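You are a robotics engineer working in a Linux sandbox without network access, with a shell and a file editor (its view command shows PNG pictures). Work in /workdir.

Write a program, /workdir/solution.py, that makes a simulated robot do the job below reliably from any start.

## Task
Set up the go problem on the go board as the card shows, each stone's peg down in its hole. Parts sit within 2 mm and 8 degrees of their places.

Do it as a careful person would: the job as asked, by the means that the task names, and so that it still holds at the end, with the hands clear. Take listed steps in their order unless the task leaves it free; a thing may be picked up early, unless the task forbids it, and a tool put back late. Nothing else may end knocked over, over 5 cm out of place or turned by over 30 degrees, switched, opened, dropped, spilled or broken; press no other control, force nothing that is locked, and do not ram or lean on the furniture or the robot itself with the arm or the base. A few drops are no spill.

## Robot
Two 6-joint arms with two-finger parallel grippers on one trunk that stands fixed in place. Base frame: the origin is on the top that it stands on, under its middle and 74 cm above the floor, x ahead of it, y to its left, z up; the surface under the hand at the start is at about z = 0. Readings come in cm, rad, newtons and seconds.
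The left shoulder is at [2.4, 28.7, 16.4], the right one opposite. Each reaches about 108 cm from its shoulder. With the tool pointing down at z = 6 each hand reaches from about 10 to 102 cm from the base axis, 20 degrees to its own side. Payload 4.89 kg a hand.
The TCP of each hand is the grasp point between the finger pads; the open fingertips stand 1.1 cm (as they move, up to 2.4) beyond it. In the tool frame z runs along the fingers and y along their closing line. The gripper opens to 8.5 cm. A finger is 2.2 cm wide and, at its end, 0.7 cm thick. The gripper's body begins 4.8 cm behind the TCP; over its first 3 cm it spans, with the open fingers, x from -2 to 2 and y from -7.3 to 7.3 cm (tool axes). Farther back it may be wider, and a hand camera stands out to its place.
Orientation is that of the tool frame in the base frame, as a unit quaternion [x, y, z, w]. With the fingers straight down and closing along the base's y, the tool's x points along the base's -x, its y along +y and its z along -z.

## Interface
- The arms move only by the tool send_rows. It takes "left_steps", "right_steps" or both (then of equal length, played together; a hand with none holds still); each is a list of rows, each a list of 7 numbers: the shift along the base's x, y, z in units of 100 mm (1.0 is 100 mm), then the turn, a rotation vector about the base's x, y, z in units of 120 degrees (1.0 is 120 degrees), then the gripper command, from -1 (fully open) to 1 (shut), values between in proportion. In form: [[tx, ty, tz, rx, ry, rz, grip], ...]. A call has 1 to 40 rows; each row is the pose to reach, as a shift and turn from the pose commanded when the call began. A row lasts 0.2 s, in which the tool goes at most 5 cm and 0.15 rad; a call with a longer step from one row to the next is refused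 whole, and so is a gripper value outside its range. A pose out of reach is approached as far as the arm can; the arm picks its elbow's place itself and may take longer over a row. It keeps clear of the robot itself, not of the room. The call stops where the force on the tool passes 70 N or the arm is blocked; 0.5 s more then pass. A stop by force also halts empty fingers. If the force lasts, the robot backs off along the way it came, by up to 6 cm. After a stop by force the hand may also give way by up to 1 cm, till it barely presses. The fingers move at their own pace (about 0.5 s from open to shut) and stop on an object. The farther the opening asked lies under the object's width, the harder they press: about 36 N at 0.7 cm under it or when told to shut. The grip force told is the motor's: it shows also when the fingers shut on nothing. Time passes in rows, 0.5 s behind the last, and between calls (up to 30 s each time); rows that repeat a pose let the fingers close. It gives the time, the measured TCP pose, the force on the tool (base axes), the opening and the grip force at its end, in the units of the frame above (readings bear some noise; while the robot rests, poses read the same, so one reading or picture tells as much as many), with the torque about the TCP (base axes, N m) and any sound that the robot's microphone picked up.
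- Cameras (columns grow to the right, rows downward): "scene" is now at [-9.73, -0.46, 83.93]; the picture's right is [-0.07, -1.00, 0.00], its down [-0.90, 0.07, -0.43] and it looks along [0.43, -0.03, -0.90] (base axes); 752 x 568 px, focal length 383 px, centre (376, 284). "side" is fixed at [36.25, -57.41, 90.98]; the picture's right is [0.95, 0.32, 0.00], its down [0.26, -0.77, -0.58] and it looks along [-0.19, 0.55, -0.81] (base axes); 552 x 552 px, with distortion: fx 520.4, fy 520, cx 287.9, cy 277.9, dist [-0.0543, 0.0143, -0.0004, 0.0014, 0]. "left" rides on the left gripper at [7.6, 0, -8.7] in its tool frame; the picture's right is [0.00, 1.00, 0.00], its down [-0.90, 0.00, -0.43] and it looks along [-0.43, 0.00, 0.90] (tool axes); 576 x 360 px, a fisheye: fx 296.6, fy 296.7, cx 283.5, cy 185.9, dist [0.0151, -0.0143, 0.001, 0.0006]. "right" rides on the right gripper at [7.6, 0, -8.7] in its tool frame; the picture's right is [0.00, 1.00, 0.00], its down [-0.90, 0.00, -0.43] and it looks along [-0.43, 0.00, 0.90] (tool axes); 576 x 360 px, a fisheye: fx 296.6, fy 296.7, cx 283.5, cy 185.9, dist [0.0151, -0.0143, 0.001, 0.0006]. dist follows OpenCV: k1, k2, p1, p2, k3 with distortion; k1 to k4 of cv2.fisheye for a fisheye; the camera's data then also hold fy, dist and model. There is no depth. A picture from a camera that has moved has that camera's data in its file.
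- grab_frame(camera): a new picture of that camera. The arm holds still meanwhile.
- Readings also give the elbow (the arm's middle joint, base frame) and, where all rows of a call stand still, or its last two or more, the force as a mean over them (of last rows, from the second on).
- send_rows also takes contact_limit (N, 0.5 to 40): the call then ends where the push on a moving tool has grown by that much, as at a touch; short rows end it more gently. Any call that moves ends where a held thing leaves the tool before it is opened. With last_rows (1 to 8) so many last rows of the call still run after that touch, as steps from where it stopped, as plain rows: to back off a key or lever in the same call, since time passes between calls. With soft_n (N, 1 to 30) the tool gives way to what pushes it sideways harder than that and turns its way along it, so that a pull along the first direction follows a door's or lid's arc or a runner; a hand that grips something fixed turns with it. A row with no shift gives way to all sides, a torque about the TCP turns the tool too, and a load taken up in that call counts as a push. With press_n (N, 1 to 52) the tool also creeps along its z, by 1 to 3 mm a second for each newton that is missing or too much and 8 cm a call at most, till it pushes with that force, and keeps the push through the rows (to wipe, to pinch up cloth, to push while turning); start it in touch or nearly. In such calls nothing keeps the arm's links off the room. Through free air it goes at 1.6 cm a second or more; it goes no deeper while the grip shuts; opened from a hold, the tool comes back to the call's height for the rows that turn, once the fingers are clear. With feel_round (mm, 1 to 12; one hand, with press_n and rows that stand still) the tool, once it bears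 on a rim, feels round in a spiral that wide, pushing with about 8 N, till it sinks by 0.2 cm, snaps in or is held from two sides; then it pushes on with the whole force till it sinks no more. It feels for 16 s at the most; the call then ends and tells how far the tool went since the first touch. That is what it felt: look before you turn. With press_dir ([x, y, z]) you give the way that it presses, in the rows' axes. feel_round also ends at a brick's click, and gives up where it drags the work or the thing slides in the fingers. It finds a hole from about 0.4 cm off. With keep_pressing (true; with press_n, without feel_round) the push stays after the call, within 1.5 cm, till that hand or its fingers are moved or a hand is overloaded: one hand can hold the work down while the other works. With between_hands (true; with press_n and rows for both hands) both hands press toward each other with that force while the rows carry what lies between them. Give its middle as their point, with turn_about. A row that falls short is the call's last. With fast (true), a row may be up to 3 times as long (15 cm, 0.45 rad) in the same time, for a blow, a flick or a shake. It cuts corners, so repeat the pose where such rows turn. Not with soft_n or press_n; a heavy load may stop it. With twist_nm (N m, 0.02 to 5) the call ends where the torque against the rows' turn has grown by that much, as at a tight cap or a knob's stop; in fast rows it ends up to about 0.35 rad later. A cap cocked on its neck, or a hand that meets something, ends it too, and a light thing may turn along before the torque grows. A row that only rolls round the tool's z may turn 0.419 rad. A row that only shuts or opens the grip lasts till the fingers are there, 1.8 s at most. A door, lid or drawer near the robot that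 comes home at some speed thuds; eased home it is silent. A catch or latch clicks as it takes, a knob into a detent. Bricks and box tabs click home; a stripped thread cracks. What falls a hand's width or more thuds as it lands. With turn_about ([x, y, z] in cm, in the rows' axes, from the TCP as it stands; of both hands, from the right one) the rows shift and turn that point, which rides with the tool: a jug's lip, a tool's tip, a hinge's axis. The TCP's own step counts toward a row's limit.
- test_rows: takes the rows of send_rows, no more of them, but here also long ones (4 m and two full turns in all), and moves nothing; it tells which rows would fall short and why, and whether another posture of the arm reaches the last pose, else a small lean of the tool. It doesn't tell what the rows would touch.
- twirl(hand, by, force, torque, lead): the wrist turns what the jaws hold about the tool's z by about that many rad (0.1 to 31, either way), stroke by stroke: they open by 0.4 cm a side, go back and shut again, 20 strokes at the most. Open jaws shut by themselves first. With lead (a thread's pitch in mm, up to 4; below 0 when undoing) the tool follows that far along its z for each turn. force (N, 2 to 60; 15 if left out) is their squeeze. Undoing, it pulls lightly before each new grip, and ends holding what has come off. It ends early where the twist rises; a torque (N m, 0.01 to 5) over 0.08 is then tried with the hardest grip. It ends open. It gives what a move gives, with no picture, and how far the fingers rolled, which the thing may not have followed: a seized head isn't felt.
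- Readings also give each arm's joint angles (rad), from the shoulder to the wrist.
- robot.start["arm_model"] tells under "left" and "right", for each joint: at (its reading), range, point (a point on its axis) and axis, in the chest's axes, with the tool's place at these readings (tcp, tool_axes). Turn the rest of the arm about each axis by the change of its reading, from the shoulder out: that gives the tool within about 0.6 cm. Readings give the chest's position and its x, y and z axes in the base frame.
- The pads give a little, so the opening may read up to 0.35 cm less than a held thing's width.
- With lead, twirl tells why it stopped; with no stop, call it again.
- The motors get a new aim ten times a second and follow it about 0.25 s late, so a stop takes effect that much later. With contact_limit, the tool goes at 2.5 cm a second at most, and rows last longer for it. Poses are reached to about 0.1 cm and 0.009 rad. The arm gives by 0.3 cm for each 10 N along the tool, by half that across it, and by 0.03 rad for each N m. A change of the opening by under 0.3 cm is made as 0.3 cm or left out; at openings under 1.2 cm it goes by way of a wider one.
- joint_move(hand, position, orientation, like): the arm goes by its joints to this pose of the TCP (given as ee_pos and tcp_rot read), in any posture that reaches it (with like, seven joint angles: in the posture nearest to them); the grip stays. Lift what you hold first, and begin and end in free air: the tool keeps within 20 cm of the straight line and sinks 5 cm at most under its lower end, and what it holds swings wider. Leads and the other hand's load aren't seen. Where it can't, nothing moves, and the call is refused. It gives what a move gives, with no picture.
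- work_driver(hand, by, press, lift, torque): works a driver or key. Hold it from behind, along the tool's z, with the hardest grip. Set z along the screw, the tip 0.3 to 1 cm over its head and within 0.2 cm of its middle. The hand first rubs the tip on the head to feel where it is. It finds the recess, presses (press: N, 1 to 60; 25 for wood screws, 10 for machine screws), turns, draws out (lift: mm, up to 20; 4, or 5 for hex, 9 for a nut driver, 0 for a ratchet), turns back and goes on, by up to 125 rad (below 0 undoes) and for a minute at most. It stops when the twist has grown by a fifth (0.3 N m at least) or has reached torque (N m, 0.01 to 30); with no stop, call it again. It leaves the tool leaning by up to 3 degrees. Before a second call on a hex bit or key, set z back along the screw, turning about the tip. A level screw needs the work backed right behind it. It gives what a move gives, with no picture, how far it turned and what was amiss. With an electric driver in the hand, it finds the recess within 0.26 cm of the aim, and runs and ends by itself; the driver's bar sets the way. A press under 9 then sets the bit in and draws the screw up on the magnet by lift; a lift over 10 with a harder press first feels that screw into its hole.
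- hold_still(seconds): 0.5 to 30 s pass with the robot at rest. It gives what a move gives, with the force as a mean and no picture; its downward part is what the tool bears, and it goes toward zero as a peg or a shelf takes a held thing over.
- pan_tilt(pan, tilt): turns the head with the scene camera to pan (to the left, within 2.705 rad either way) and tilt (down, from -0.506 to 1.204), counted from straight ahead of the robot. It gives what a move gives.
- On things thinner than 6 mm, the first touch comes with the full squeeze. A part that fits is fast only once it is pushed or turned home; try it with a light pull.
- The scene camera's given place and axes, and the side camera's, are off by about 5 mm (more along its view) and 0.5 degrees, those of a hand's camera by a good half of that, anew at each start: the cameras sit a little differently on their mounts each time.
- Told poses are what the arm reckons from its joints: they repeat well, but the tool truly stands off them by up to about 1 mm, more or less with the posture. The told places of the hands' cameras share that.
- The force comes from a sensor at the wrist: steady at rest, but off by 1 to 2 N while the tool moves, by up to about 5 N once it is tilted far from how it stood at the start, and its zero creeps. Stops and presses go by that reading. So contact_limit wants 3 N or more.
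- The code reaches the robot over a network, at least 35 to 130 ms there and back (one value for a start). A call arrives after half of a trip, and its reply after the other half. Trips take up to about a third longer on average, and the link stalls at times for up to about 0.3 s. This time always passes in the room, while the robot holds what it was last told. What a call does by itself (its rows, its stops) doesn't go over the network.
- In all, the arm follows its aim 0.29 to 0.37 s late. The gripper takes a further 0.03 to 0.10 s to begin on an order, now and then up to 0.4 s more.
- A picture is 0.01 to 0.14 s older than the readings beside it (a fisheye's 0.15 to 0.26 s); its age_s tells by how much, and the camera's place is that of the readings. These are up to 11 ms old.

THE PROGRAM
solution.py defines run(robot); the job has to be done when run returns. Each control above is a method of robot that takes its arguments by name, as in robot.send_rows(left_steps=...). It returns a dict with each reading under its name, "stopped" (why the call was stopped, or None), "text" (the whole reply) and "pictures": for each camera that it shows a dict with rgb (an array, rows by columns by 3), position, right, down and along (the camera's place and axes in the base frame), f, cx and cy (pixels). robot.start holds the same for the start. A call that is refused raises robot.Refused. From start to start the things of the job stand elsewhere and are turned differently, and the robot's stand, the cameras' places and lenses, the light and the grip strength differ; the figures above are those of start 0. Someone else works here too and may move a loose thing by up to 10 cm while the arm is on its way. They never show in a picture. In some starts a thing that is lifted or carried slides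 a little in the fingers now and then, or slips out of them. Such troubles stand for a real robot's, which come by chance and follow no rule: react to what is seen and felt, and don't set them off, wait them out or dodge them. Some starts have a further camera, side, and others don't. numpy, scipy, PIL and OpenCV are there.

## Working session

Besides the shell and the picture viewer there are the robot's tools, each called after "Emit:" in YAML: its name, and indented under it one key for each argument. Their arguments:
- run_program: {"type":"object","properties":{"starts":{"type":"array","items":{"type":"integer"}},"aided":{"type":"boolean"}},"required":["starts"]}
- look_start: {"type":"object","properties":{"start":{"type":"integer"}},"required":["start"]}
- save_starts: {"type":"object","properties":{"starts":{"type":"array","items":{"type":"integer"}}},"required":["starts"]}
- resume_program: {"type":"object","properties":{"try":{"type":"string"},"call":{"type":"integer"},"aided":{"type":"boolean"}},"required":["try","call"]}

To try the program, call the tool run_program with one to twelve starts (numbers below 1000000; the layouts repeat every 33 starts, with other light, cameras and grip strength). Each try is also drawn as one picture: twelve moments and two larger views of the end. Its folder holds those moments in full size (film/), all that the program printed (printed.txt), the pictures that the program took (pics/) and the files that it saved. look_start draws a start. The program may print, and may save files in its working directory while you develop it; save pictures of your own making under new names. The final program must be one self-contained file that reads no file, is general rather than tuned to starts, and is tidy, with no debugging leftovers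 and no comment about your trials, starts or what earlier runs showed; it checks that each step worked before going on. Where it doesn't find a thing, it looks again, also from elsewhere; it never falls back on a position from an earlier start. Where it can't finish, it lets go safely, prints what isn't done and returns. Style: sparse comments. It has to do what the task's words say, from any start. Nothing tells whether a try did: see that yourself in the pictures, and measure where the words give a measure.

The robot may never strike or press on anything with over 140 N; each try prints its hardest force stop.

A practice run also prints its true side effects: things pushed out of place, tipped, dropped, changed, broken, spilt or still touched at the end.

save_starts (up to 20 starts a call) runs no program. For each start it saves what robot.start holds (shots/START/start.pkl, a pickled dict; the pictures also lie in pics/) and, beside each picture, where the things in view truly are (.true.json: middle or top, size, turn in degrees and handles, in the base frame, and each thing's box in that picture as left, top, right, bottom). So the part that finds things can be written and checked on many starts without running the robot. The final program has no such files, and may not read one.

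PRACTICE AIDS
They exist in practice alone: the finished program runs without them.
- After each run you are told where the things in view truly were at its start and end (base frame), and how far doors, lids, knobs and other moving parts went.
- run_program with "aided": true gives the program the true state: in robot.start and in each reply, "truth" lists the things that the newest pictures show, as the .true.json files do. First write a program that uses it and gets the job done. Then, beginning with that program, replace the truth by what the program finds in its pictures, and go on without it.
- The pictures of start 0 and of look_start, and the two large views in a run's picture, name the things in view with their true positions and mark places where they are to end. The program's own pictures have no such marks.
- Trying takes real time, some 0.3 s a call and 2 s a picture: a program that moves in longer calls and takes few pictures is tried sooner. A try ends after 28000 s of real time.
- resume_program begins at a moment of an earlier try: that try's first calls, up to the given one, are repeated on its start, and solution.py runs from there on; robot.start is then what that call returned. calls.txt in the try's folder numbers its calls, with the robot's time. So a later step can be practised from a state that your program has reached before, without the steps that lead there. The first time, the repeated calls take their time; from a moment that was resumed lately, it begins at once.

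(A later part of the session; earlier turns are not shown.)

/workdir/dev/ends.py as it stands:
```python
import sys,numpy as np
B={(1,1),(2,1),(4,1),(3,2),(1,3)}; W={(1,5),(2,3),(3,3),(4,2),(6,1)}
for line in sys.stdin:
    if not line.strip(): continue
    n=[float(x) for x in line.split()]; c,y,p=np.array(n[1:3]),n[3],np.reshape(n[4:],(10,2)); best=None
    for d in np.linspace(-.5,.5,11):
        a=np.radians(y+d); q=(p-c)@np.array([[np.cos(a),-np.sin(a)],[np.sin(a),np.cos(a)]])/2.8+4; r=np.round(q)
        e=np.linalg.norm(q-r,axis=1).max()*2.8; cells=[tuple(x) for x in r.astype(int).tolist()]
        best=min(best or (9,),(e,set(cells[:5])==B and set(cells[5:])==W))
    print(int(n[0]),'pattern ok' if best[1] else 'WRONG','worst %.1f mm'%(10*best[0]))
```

Emit:
run_program:
  starts: [3321,3355,3389,3425,3460,3494,3528,3562,3596,3599,3637,3690]

```text
start 3321: the program ran to its end; ended at 558 s after 403 calls; force stops 0; side effects: none; picture: runs/023_start3321/film.png
truly, at the start (base frame, cm): go board middle [34.4, 5.8, 1.4], turned -88.0 degrees; black go stone middle [14.8, 26.2, 1.1], turned 121.0 degrees; black go stone middle [34.2, 39.1, 1.1], turned -79.0 degrees; black go stone middle [29.4, 42.5, 1.1], turned 38.0 degrees; black go stone middle [36.5, 25.8, 1.1], turned -107.0 degrees; black go stone middle [15.1, 14.7, 1.1], turned -56.0 degrees; white go stone middle [18.6, -32.5, 1.1], turned -119.0 degrees; white go stone middle [14.5, -3.2, 1.1], turned 134.0 degrees; white go stone middle [35.6, -30.1, 0.8], turned 37.0 degrees; white go stone middle [14.5, -27.6, 1.1], turned 171.0 degrees; white go stone middle [16.7, -11.3, 1.1], turned -140.0 degrees; go problem card middle [60.4, 5.0, 13.3], turned -90.0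 degrees; stone rack middle [31.8, -22.2, 1.2], turned -108.0 degrees
truly, at the end (base frame, cm): go board middle [34.4, 5.8, 1.4], turned -88.0 degrees; black go stone middle [26.1, 5.6, 3.0], turned -53.0 degrees; black go stone middle [28.8, 8.4, 3.0], turned -140.0 degrees; black go stone middle [25.8, 13.9, 3.0], turned -23.0 degrees; black go stone middle [25.9, 11.1, 3.0], turned 177.0 degrees; black go stone middle [31.4, 14.1, 3.0], turned 4.0 degrees; white go stone middle [28.8, 5.6, 3.0], turned 91.0 degrees; white go stone middle [31.4, 11.3, 3.0], turned 127.0 degrees; white go stone middle [36.9, 14.3, 3.0], turned 66.0 degrees; white go stone middle [31.5, 8.5, 3.0], turned 177.0 degrees; white go stone middle [26.2, -0.1, 3.0], turned -140.0 degrees
Trying again: the stone is no longer there.
All 10 stones are in their holes.

start 3355: the program ran to its end; ended at 423 s after 339 calls; force stops 0; side effects: none; picture: runs/023_start3355/film.png
truly, at the start (base frame, cm): go board middle [34.9, -5.7, 1.4], turned -90.0 degrees; black go stone middle [13.3, 3.6, 1.1], turned 58.0 degrees; black go stone middle [30.0, 31.4, 1.1], turned 153.0 degrees; black go stone middle [40.0, 12.3, 1.1], turned -146.0 degrees; black go stone middle [33.0, 25.1, 1.1], turned 180.0 degrees; black go stone middle [7.1, 15.8, 1.0], turned 100.0 degrees; white go stone middle [20.0, -23.4, 1.1], turned 74.0 degrees; white go stone middle [16.2, -16.4, 1.1], turned -24.0 degrees; white go stone middle [28.8, -44.0, 1.1], turned -125.0 degrees; white go stone middle [36.7, -30.9, 1.1], turned -155.0 degrees; white go stone middle [16.5, -33.6, 1.1], turned 5.0 degrees; go problem card middle [60.6, 1.5, 13.3], turned -90.0 degrees
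truly, at the end (base frame, cm): go board middle [34.9, -5.7, 1.4], turned -90.0 degrees; black go stone middle [32.0, 2.7, 3.0], turned 156.0 degrees; black go stone middle [26.5, 2.6, 3.0], turned 101.0 degrees; black go stone middle [26.5, -0.2, 3.0], turned 169.0 degrees; black go stone middle [29.3, -3.0, 3.0], turned 58.0 degrees; black go stone middle [26.5, -5.7, 3.0], turned 130.0 degrees; white go stone middle [26.5, -11.4, 3.0], turned 97.0 degrees; white go stone middle [32.1, -2.9, 3.0], turned -70.0 degrees; white go stone middle [37.6, 2.7, 3.0], turned -52.0 degrees; white go stone middle [32.1, -0.1, 3.0], turned -155.0 degrees; white go stone middle [29.3, -5.8, 3.0], turned 34.0 degrees
All 10 stones are in their holes.

start 3389: the program ran to its end; ended at 461 s after 381 calls; force stops 0; side effects: none; picture: runs/023_start3389/film.png
truly, at the start (base frame, cm): go board middle [28.4, 5.0, 1.4], turned -90.0 degrees; black go stone middle [31.9, 34.9, 1.1], turned -83.0 degrees; black go stone middle [30.2, 24.1, 1.1], turned 47.0 degrees; black go stone middle [24.7, 41.5, 1.1], turned 45.0 degrees; black go stone middle [11.5, 13.4, 1.1], turned -57.0 degrees; black go stone middle [9.3, 20.4, 1.1], turned -176.0 degrees; white go stone middle [18.4, -34.1, 1.1], turned -51.0 degrees; white go stone middle [10.6, -1.9, 1.1], turned 78.0 degrees; white go stone middle [12.9, -20.9, 1.1], turned -176.0 degrees; white go stone middle [28.8, -26.8, 2.6], turned -108.0 degrees; white go stone middle [9.4, -9.8, 1.1], turned -101.0 degrees; go problem card middle [55.3, 5.2, 13.3], turned -91.0 degrees; stone rack middle [26.0, -21.9, 1.2], turned -87.0 degrees
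truly, at the end (base frame, cm): go board middle [28.4, 5.0, 1.4], turned -90.0 degrees; black go stone middle [20.0, 5.0, 3.0], turned -149.0 degrees; black go stone middle [25.6, 13.4, 3.0], turned 25.0 degrees; black go stone middle [20.0, 13.4, 3.0], turned -50.0 degrees; black go stone middle [20.0, 10.6, 3.0], turned 40.0 degrees; black go stone middle [22.8, 7.8, 3.0], turned -152.0 degrees; white go stone middle [31.2, 13.4, 3.0], turned 179.0 degrees; white go stone middle [20.0, -0.6, 3.0], turned 79.0 degrees; white go stone middle [25.6, 10.6, 3.0], turned -160.0 degrees; white go stone middle [25.6, 7.8, 3.0], turned 10.0 degrees; white go stone middle [22.8, 5.0, 3.0], turned -56.0 degrees
All 10 stones are in their holes.

start 3425: the program ran to its end; ended at 438 s after 334 calls; force stops 0; side effects: none; picture: runs/023_start3425/film.png
truly, at the start (base frame, cm): go board middle [34.7, -5.8, 1.4], turned -91.0 degrees; black go stone middle [21.8, 33.7, 1.1], turned 174.0 degrees; black go stone middle [38.3, 24.2, 1.1], turned -71.0 degrees; black go stone middle [17.8, 13.4, 1.1], turned -62.0 degrees; black go stone middle [28.3, 31.3, 1.1], turned 57.0 degrees; black go stone middle [34.6, 30.0, 1.1], turned 74.0 degrees; white go stone middle [15.9, -2.6, 1.1], turned -66.0 degrees; white go stone middle [30.6, -26.7, 0.8], turned -82.0 degrees; white go stone middle [34.4, -31.6, 1.1], turned -54.0 degrees; white go stone middle [17.1, -23.0, 1.1], turned -17.0 degrees; white go stone middle [17.8, -32.2, 1.1], turned -45.0 degrees; go problem card middle [60.4, -5.0, 13.3], turned -90.0 degrees; stone rack middle [28.9, 22.6, 1.2], turned -85.0 degrees
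truly, at the end (base frame, cm): go board middle [34.7, -5.8, 1.4], turned -91.0 degrees; black go stone middle [26.3, -5.6, 3.0], turned 39.0 degrees; black go stone middle [32.1, 2.6, 3.0], turned -101.0 degrees; black go stone middle [29.2, -2.9, 3.0], turned -48.0 degrees; black go stone middle [26.4, -0.1, 3.0], turned -98.0 degrees; black go stone middle [26.5, 2.7, 3.0], turned -81.0 degrees; white go stone middle [37.7, 2.6, 3.0], turned -80.0 degrees; white go stone middle [26.2, -11.3, 3.0], turned -139.0 degrees; white go stone middle [32.0, -2.9, 3.0], turned -8.0 degrees; white go stone middle [32.1, -0.2, 3.0], turned -172.0 degrees; white go stone middle [29.2, -5.8, 3.0], turned 46.0 degrees
All 10 stones are in their holes.

start 3460: the program ran to its end; ended at 546 s after 418 calls; force stops 0; side effects: none; picture: runs/023_start3460/film.png
truly, at the start (base frame, cm): go board middle [33.7, 6.3, 1.4], turned -85.0 degrees; black go stone middle [15.5, 32.9, 0.8], turned -77.0 degrees; black go stone middle [15.6, 16.6, 1.1], turned 158.0 degrees; black go stone middle [37.4, 30.0, 1.1], turned -73.0 degrees; black go stone middle [16.9, 36.0, 1.1], turned 33.0 degrees; black go stone middle [13.7, 20.5, 1.1], turned -13.0 degrees; white go stone middle [20.4, -32.5, 1.1], turned -95.0 degrees; white go stone middle [28.9, -32.6, 1.1], turned -29.0 degrees; white go stone middle [14.6, 3.0, 1.1], turned 136.0 degrees; white go stone middle [36.4, -24.2, 1.1], turned 94.0 degrees; white go stone middle [32.6, -27.3, 1.1], turned 169.0 degrees; go problem card middle [60.4, 5.0, 13.3], turned -90.0 degrees; stone rack middle [29.0, 31.9, 1.2], turned -94.0 degrees; stone rack middle [25.5, -21.0, 1.2], turned -90.0 degrees
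truly, at the end (base frame, cm): go board middle [33.7, 6.3, 1.4], turned -85.0 degrees; black go stone middle [25.4, 5.7, 3.0], turned -120.0 degrees; black go stone middle [30.3, 14.4, 3.0], turned 106.0 degrees; black go stone middle [24.9, 11.2, 3.0], turned -134.0 degrees; black go stone middle [24.6, 14.0, 3.0], turned -20.0 degrees; black go stone middle [27.9, 8.7, 3.0], turned 46.0 degrees; white go stone middle [28.1, 5.8, 3.0], turned -58.0 degrees; white go stone middle [30.7, 8.8, 3.0], turned -44.0 degrees; white go stone middle [25.8, 0.0, 3.0], turned 174.0 degrees; white go stone middle [35.8, 14.9, 3.0], turned 145.0 degrees; white go stone middle [30.5, 11.6, 3.0], turned -171.0 degrees
Trying again: the stone is no longer there.
All 10 stones are in their holes.

start 3494: the program ran to its end; ended at 392 s after 321 calls; force stops 0; side effects: none; picture: runs/023_start3494/film.png
truly, at the start (base frame, cm): go board middle [26.5, -4.8, 1.4], turned -94.0 degrees; black go stone middle [32.6, 23.6, 1.1], turned 12.0 degrees; black go stone middle [14.6, 23.2, 1.1], turned -124.0 degrees; black go stone middle [29.6, 29.2, 1.1], turned 55.0 degrees; black go stone middle [25.9, 30.4, 1.1], turned -33.0 degrees; black go stone middle [27.0, 34.8, 1.1], turned -28.0 degrees; white go stone middle [26.5, -44.8, 1.1], turned 126.0 degrees; white go stone middle [19.9, -39.8, 1.1], turned 27.0 degrees; white go stone middle [32.8, -31.1, 1.1], turned -26.0 degrees; white go stone middle [17.9, -27.8, 1.1], turned -70.0 degrees; white go stone middle [18.0, -32.7, 1.1], turned -59.0 degrees; go problem card middle [56.1, 0.8, 13.3], turned -92.0 degrees
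truly, at the end (base frame, cm): go board middle [26.5, -4.8, 1.4], turned -94.0 degrees; black go stone middle [18.6, 1.4, 3.0], turned -79.0 degrees; black go stone middle [18.1, -4.2, 3.0], turned -72.0 degrees; black go stone middle [24.3, 3.8, 3.0], turned 118.0 degrees; black go stone middle [21.1, -1.6, 3.0], turned -139.0 degrees; black go stone middle [18.8, 4.2, 3.0], turned -85.0 degrees; white go stone middle [29.9, 3.4, 3.0], turned -144.0 degrees; white go stone middle [17.7, -9.8, 3.0], turned 73.0 degrees; white go stone middle [24.1, 1.0, 3.0], turned 100.0 degrees; white go stone middle [23.9, -1.7, 3.0], turned -19.0 degrees; white go stone middle [20.9, -4.3, 3.0], turned 5.0 degrees
All 10 stones are in their holes.

start 3528: the program ran to its end; ended at 537 s after 410 calls; force stops 0; side effects: none; picture: runs/023_start3528/film.png
truly, at the start (base frame, cm): go board middle [34.1, -3.9, 1.4], turned -90.0 degrees; black go stone middle [34.2, 24.7, 1.1], turned 25.0 degrees; black go stone middle [21.1, 33.4, 1.1], turned 66.0 degrees; black go stone middle [16.1, -12.5, 1.1], turned -11.0 degrees; black go stone middle [29.6, 31.4, 1.1], turned 96.0 degrees; black go stone middle [22.3, 15.4, 1.1], turned 153.0 degrees; white go stone middle [15.6, -33.6, 0.8], turned -117.0 degrees; white go stone middle [18.0, -25.5, 1.1], turned -5.0 degrees; white go stone middle [24.9, -42.0, 1.1], turned 85.0 degrees; white go stone middle [37.3, -22.0, 1.1], turned 129.0 degrees; white go stone middle [19.7, -43.3, 1.1], turned -12.0 degrees; go problem card middle [60.4, -5.0, 13.3], turned -90.0 degrees
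truly, at the end (base frame, cm): go board middle [34.1, -3.9, 1.4], turned -90.0 degrees; black go stone middle [25.7, 1.7, 3.0], turned 11.0 degrees; black go stone middle [25.7, -3.9, 3.0], turned 65.0 degrees; black go stone middle [25.7, 4.5, 3.0], turned -49.0 degrees; black go stone middle [31.3, 4.5, 3.0], turned 51.0 degrees; black go stone middle [28.5, -1.1, 3.0], turned -41.0 degrees; white go stone middle [28.6, -3.9, 3.0], turned 146.0 degrees; white go stone middle [31.3, 1.7, 3.0], turned 39.0 degrees; white go stone middle [25.7, -9.5, 3.0], turned -134.0 degrees; white go stone middle [36.9, 4.5, 3.0], turned 160.0 degrees; white go stone middle [31.4, -1.1, 3.0], turned 57.0 degrees
Trying again: the stone is no longer there.
All 10 stones are in their holes.

start 3562: the program ran to its end; ended at 469 s after 372 calls; force stops 0; side effects: none; picture: runs/023_start3562/film.png
truly, at the start (base frame, cm): go board middle [34.0, 5.6, 1.4], turned -91.0 degrees; black go stone middle [15.8, 17.1, 1.1], turned 61.0 degrees; black go stone middle [23.9, 41.2, 1.1], turned 5.0 degrees; black go stone middle [27.7, 22.1, 1.0], turned -16.0 degrees; black go stone middle [35.7, 28.4, 1.1], turned 83.0 degrees; black go stone middle [33.9, 39.4, 1.1], turned -168.0 degrees; white go stone middle [17.5, -29.6, 1.1], turned 87.0 degrees; white go stone middle [35.1, -12.5, 1.1], turned -7.0 degrees; white go stone middle [36.9, -17.9, 1.1], turned -63.0 degrees; white go stone middle [23.4, -30.5, 1.1], turned 113.0 degrees; white go stone middle [29.6, -27.7, 1.1], turned 88.0 degrees; go problem card middle [59.6, 11.6, 13.3], turned -90.0 degrees; stone rack middle [25.5, 31.0, 1.2], turned -90.0 degrees; stone rack middle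 [26.3, -19.0, 1.2], turned -91.0 degrees
truly, at the end (base frame, cm): go board middle [34.0, 5.6, 1.4], turned -91.0 degrees; black go stone middle [25.7, 11.3, 3.0], turned 91.0 degrees; black go stone middle [25.6, 5.7, 3.0], turned 64.0 degrees; black go stone middle [28.4, 8.5, 3.0], turned 168.0 degrees; black go stone middle [31.3, 14.0, 3.0], turned 54.0 degrees; black go stone middle [25.7, 14.1, 3.0], turned 168.0 degrees; white go stone middle [31.3, 11.2, 3.0], turned 109.0 degrees; white go stone middle [36.9, 13.9, 3.0], turned -5.0 degrees; white go stone middle [31.2, 8.4, 3.0], turned -33.0 degrees; white go stone middle [28.4, 5.6, 3.0], turned 122.0 degrees; white go stone middle [25.5, 0.1, 3.0], turned 163.0 degrees
Trying again: the stone is no longer there.
All 10 stones are in their holes.

start 3596: the program ran to its end; ended at 516 s after 372 calls; force stops 0; side effects: none; picture: runs/023_start3596/film.png
truly, at the start (base frame, cm): go board middle [23.4, 4.1, 1.4], turned 174.0 degrees; black go stone middle [37.1, 35.6, 1.1], turned 75.0 degrees; black go stone middle [15.7, 33.1, 1.1], turned 145.0 degrees; black go stone middle [33.2, 31.0, 1.1], turned -175.0 degrees; black go stone middle [32.2, 37.6, 1.1], turned 85.0 degrees; black go stone middle [38.2, 25.3, 1.1], turned 14.0 degrees; white go stone middle [17.6, -27.7, 1.1], turned 134.0 degrees; white go stone middle [37.8, -23.2, 1.1], turned -33.0 degrees; white go stone middle [13.7, -16.2, 1.1], turned 5.0 degrees; white go stone middle [33.6, -19.5, 1.1], turned -67.0 degrees; white go stone middle [18.2, -32.2, 1.1], turned 52.0 degrees; go problem card middle [56.8, 11.3, 13.3], turned -90.0 degrees; stone rack middle [24.6, 31.2, 1.2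], turned -94.0 degrees
truly, at the end (base frame, cm): go board middle [23.4, 4.1, 1.4], turned 174.0 degrees; black go stone middle [30.0, 11.9, 3.0], turned -38.0 degrees; black go stone middle [24.4, 12.4, 3.0], turned 93.0 degrees; black go stone middle [26.8, 9.4, 3.0], turned 178.0 degrees; black go stone middle [32.8, 11.5, 3.0], turned -74.0 degrees; black go stone middle [32.1, 5.9, 3.0], turned -99.0 degrees; white go stone middle [24.1, 9.7, 3.0], turned -91.0 degrees; white go stone middle [29.3, 6.2, 3.0], turned 5.0 degrees; white go stone middle [26.5, 6.6, 3.0], turned 27.0 degrees; white go stone middle [31.5, 0.4, 3.0], turned -61.0 degrees; white go stone middle [18.8, 13.1, 3.0], turned -159.0 degrees
All 10 stones are in their holes.

start 3599: the program ran to its end; ended at 504 s after 408 calls; force stops 0; side effects: none; picture: runs/023_start3599/film.png
truly, at the start (base frame, cm): go board middle [32.4, 4.8, 1.4], turned -94.0 degrees; black go stone middle [30.0, 44.4, 1.1], turned 46.0 degrees; black go stone middle [15.8, 33.7, 1.1], turned -47.0 degrees; black go stone middle [38.6, 29.7, 1.1], turned 122.0 degrees; black go stone middle [30.2, 22.5, 1.1], turned 82.0 degrees; black go stone middle [32.5, 33.7, 1.1], turned 175.0 degrees; white go stone middle [33.4, -27.9, 1.1], turned 35.0 degrees; white go stone middle [19.1, -30.9, 1.1], turned 151.0 degrees; white go stone middle [35.2, -16.3, 1.1], turned -160.0 degrees; white go stone middle [14.1, -7.8, 1.1], turned -103.0 degrees; white go stone middle [16.7, -25.3, 1.1], turned 18.0 degrees; go problem card middle [59.8, 13.5, 13.3], turned -90.0 degrees; stone rack middle [25.5, -21.0, 1.2], turned -90.0 degrees
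truly, at the end (base frame, cm): go board middle [32.4, 4.8, 1.4], turned -94.0 degrees; black go stone middle [24.5, 13.7, 3.0], turned -18.0 degrees; black go stone middle [23.9, 5.3, 3.0], turned 60.0 degrees; black go stone middle [30.1, 13.3, 3.0], turned 85.0 degrees; black go stone middle [26.9, 7.9, 3.0], turned 57.0 degrees; black go stone middle [24.3, 10.9, 3.0], turned 85.0 degrees; white go stone middle [29.7, 7.7, 3.0], turned 56.0 degrees; white go stone middle [26.8, 5.1, 3.0], turned 176.0 degrees; white go stone middle [35.6, 12.9, 3.0], turned -130.0 degrees; white go stone middle [30.0, 10.6, 3.0], turned -58.0 degrees; white go stone middle [23.6, -0.3, 3.0], turned 170.0 degrees
Trying again: the stone is no longer there.
All 10 stones are in their holes.

start 3637: the program ran to its end; ended at 404 s after 351 calls; force stops 0; side effects: none; picture: runs/023_start3637/film.png
truly, at the start (base frame, cm): go board middle [33.4, 0.0, 1.4], turned -90.0 degrees; black go stone middle [16.2, 3.9, 1.1], turned 101.0 degrees; black go stone middle [21.2, 36.8, 1.1], turned 31.0 degrees; black go stone middle [14.6, 33.6, 1.1], turned -32.0 degrees; black go stone middle [27.4, 22.7, 1.1], turned 148.0 degrees; black go stone middle [39.9, 39.5, 1.1], turned -22.0 degrees; white go stone middle [30.1, -16.7, 1.1], turned -27.0 degrees; white go stone middle [37.5, -23.1, 1.1], turned 78.0 degrees; white go stone middle [28.8, -38.8, 1.1], turned -48.0 degrees; white go stone middle [16.0, -33.7, 1.1], turned 66.0 degrees; white go stone middle [32.2, -33.4, 1.1], turned 68.0 degrees; go problem card middle [59.7, -2.3, 13.3], turned -91.0 degrees; stone rack middle [33.8, 31.1, 1.2], turned -95.0 degrees
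truly, at the end (base frame, cm): go board middle [33.4, 0.0, 1.4], turned -90.0 degrees; black go stone middle [30.6, 8.4, 3.0], turned -177.0 degrees; black go stone middle [25.0, 5.6, 3.0], turned -8.0 degrees; black go stone middle [27.8, 2.8, 3.0], turned 20.0 degrees; black go stone middle [25.0, 0.0, 3.0], turned 105.0 degrees; black go stone middle [25.0, 8.4, 3.0], turned -66.0 degrees; white go stone middle [25.0, -5.6, 3.0], turned -25.0 degrees; white go stone middle [30.6, 5.6, 3.0], turned 118.0 degrees; white go stone middle [36.2, 8.4, 3.0], turned -73.0 degrees; white go stone middle [27.8, 0.0, 3.0], turned 109.0 degrees; white go stone middle [30.6, 2.8, 3.0], turned -9.0 degrees
All 10 stones are in their holes.

start 3690: the program ran to its end; ended at 909 s after 642 calls; force stops 0; side effects: none; picture: runs/023_start3690/film.png
truly, at the start (base frame, cm): go board middle [26.7, -0.1, 1.4], turned -103.0 degrees; black go stone middle [34.4, 21.9, 1.1], turned 104.0 degrees; black go stone middle [39.4, 19.7, 1.1], turned -44.0 degrees; black go stone middle [14.7, 30.9, 1.1], turned -146.0 degrees; black go stone middle [30.7, 38.7, 1.1], turned 129.0 degrees; black go stone middle [17.8, 38.3, 1.1], turned 55.0 degrees; white go stone middle [25.8, -36.6, 1.1], turned -75.0 degrees; white go stone middle [32.8, -26.8, 1.1], turned -49.0 degrees; white go stone middle [19.3, -35.1, 1.1], turned 34.0 degrees; white go stone middle [37.8, -25.7, 1.1], turned -4.0 degrees; white go stone middle [15.8, -31.1, 1.1], turned 91.0 degrees; go problem card middle [56.5, -10.8, 13.3], turned -85.0 degrees
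truly, at the end (base frame, cm): go board middle [26.7, -0.1, 1.4], turned -103.0 degrees; black go stone middle [21.9, 3.9, 3.0], turned 36.0 degrees; black go stone middle [25.9, 8.7, 3.0], turned -56.0 degrees; black go stone middle [18.5, 1.9, 3.0], turned -63.0 degrees; black go stone middle [20.4, 10.0, 3.0], turned 63.0 degrees; black go stone middle [19.8, 7.3, 3.0], turned 1.0 degrees; white go stone middle [21.2, 1.2, 3.0], turned 119.0 degrees; white go stone middle [25.3, 6.0, 3.0], turned -46.0 degrees; white go stone middle [17.3, -3.6, 3.0], turned 102.0 degrees; white go stone middle [31.4, 7.5, 3.0], turned 50.0 degrees; white go stone middle [24.6, 3.3, 3.0], turned 178.0 degrees
Trying again: the fingers did not get the stone by its rim.
Trying again: the stone slipped out.
Trying again: the stone slipped out.
Trying again: the stone slipped out.
All 10 stones are in their holes.
```

```bash
cd /workdir && md5sum solution.py && python3 dev/ends.py <<'E'
3321 34.4 5.8 -88 26.1 5.6 28.8 8.4 25.8 13.9 25.9 11.1 31.4 14.1 28.8 5.6 31.4 11.3 36.9 14.3 31.5 8.5 26.2 -0.1
3355 34.9 -5.7 -90 32.0 2.7 26.5 2.6 26.5 -0.2 29.3 -3.0 26.5 -5.7 26.5 -11.4 32.1 -2.9 37.6 2.7 32.1 -0.1 29.3 -5.8
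3389 28.4 5.0 -90 20 5 25.6 13.4 20 13.4 20 10.6 22.8 7.8 31.2 13.4 20 -0.6 25.6 10.6 25.6 7.8 22.8 5
3425 34.7 -5.8 -91 26.3 -5.6 32.1 2.6 29.2 -2.9 26.4 -0.1 26.5 2.7 37.7 2.6 26.2 -11.3 32.0 -2.9 32.1 -0.2 29.2 -5.8
3460 33.7 6.3 -85 25.4 5.7 30.3 14.4 24.9 11.2 24.6 14.0 27.9 8.7 28.1 5.8 30.7 8.8 25.8 0.0 35.8 14.9 30.5 11.6
3494 26.5 -4.8 -94 18.6 1.4 18.1 -4.2 24.3 3.8 21.1 -1.6 18.8 4.2 29.9 3.4 17.7 -9.8 24.1 1.0 23.9 -1.7 20.9 -4.3
3528 34.1 -3.9 -90 25.7 1.7 25.7 -3.9 25.7 4.5 31.3 4.5 28.5 -1.1 28.6 -3.9 31.3 1.7 25.7 -9.5 36.9 4.5 31.4 -1.1
3562 34.0 5.6 -91 25.7 11.3 25.6 5.7 28.4 8.5 31.3 14.0 25.7 14.1 31.3 11.2 36.9 13.9 31.2 8.4 28.4 5.6 25.5 0.1
3596 23.4 4.1 174 30.0 11.9 24.4 12.4 26.8 9.4 32.8 11.5 32.1 5.9 24.1 9.7 29.3 6.2 26.5 6.6 31.5 0.4 18.8 13.1
3599 32.4 4.8 -94 24.5 13.7 23.9 5.3 30.1 13.3 26.9 7.9 24.3 10.9 29.7 7.7 26.8 5.1 35.6 12.9 30.0 10.6 23.6 -0.3
3637 33.4 0.0 -90 30.6 8.4 25.0 5.6 27.8 2.8 25.0 0.0 25.0 8.4 25.0 -5.6 30.6 5.6 36.2 8.4 27.8 0.0 30.6 2.8
3690 26.7 -0.1 -103 21.9 3.9 25.9 8.7 18.5 1.9 20.4 10.0 19.8 7.3 21.2 1.2 25.3 6.0 17.3 -3.6 31.4 7.5 24.6 3.3
E
```

```text
6153729bbe14c61e83658e0a729ea5e2  solution.py
3321 pattern ok worst 1.0 mm
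3355 pattern ok worst 0.7 mm
3389 pattern ok worst 0.0 mm
3425 pattern ok worst 1.3 mm
3460 pattern ok worst 0.9 mm
3494 pattern ok worst 0.9 mm
3528 pattern ok worst 1.0 mm
3562 pattern ok worst 0.7 mm
3596 pattern ok worst 1.2 mm
3599 pattern ok worst 1.6 mm
3637 pattern ok worst 0.0 mm
3690 pattern ok worst 0.8 mm
```

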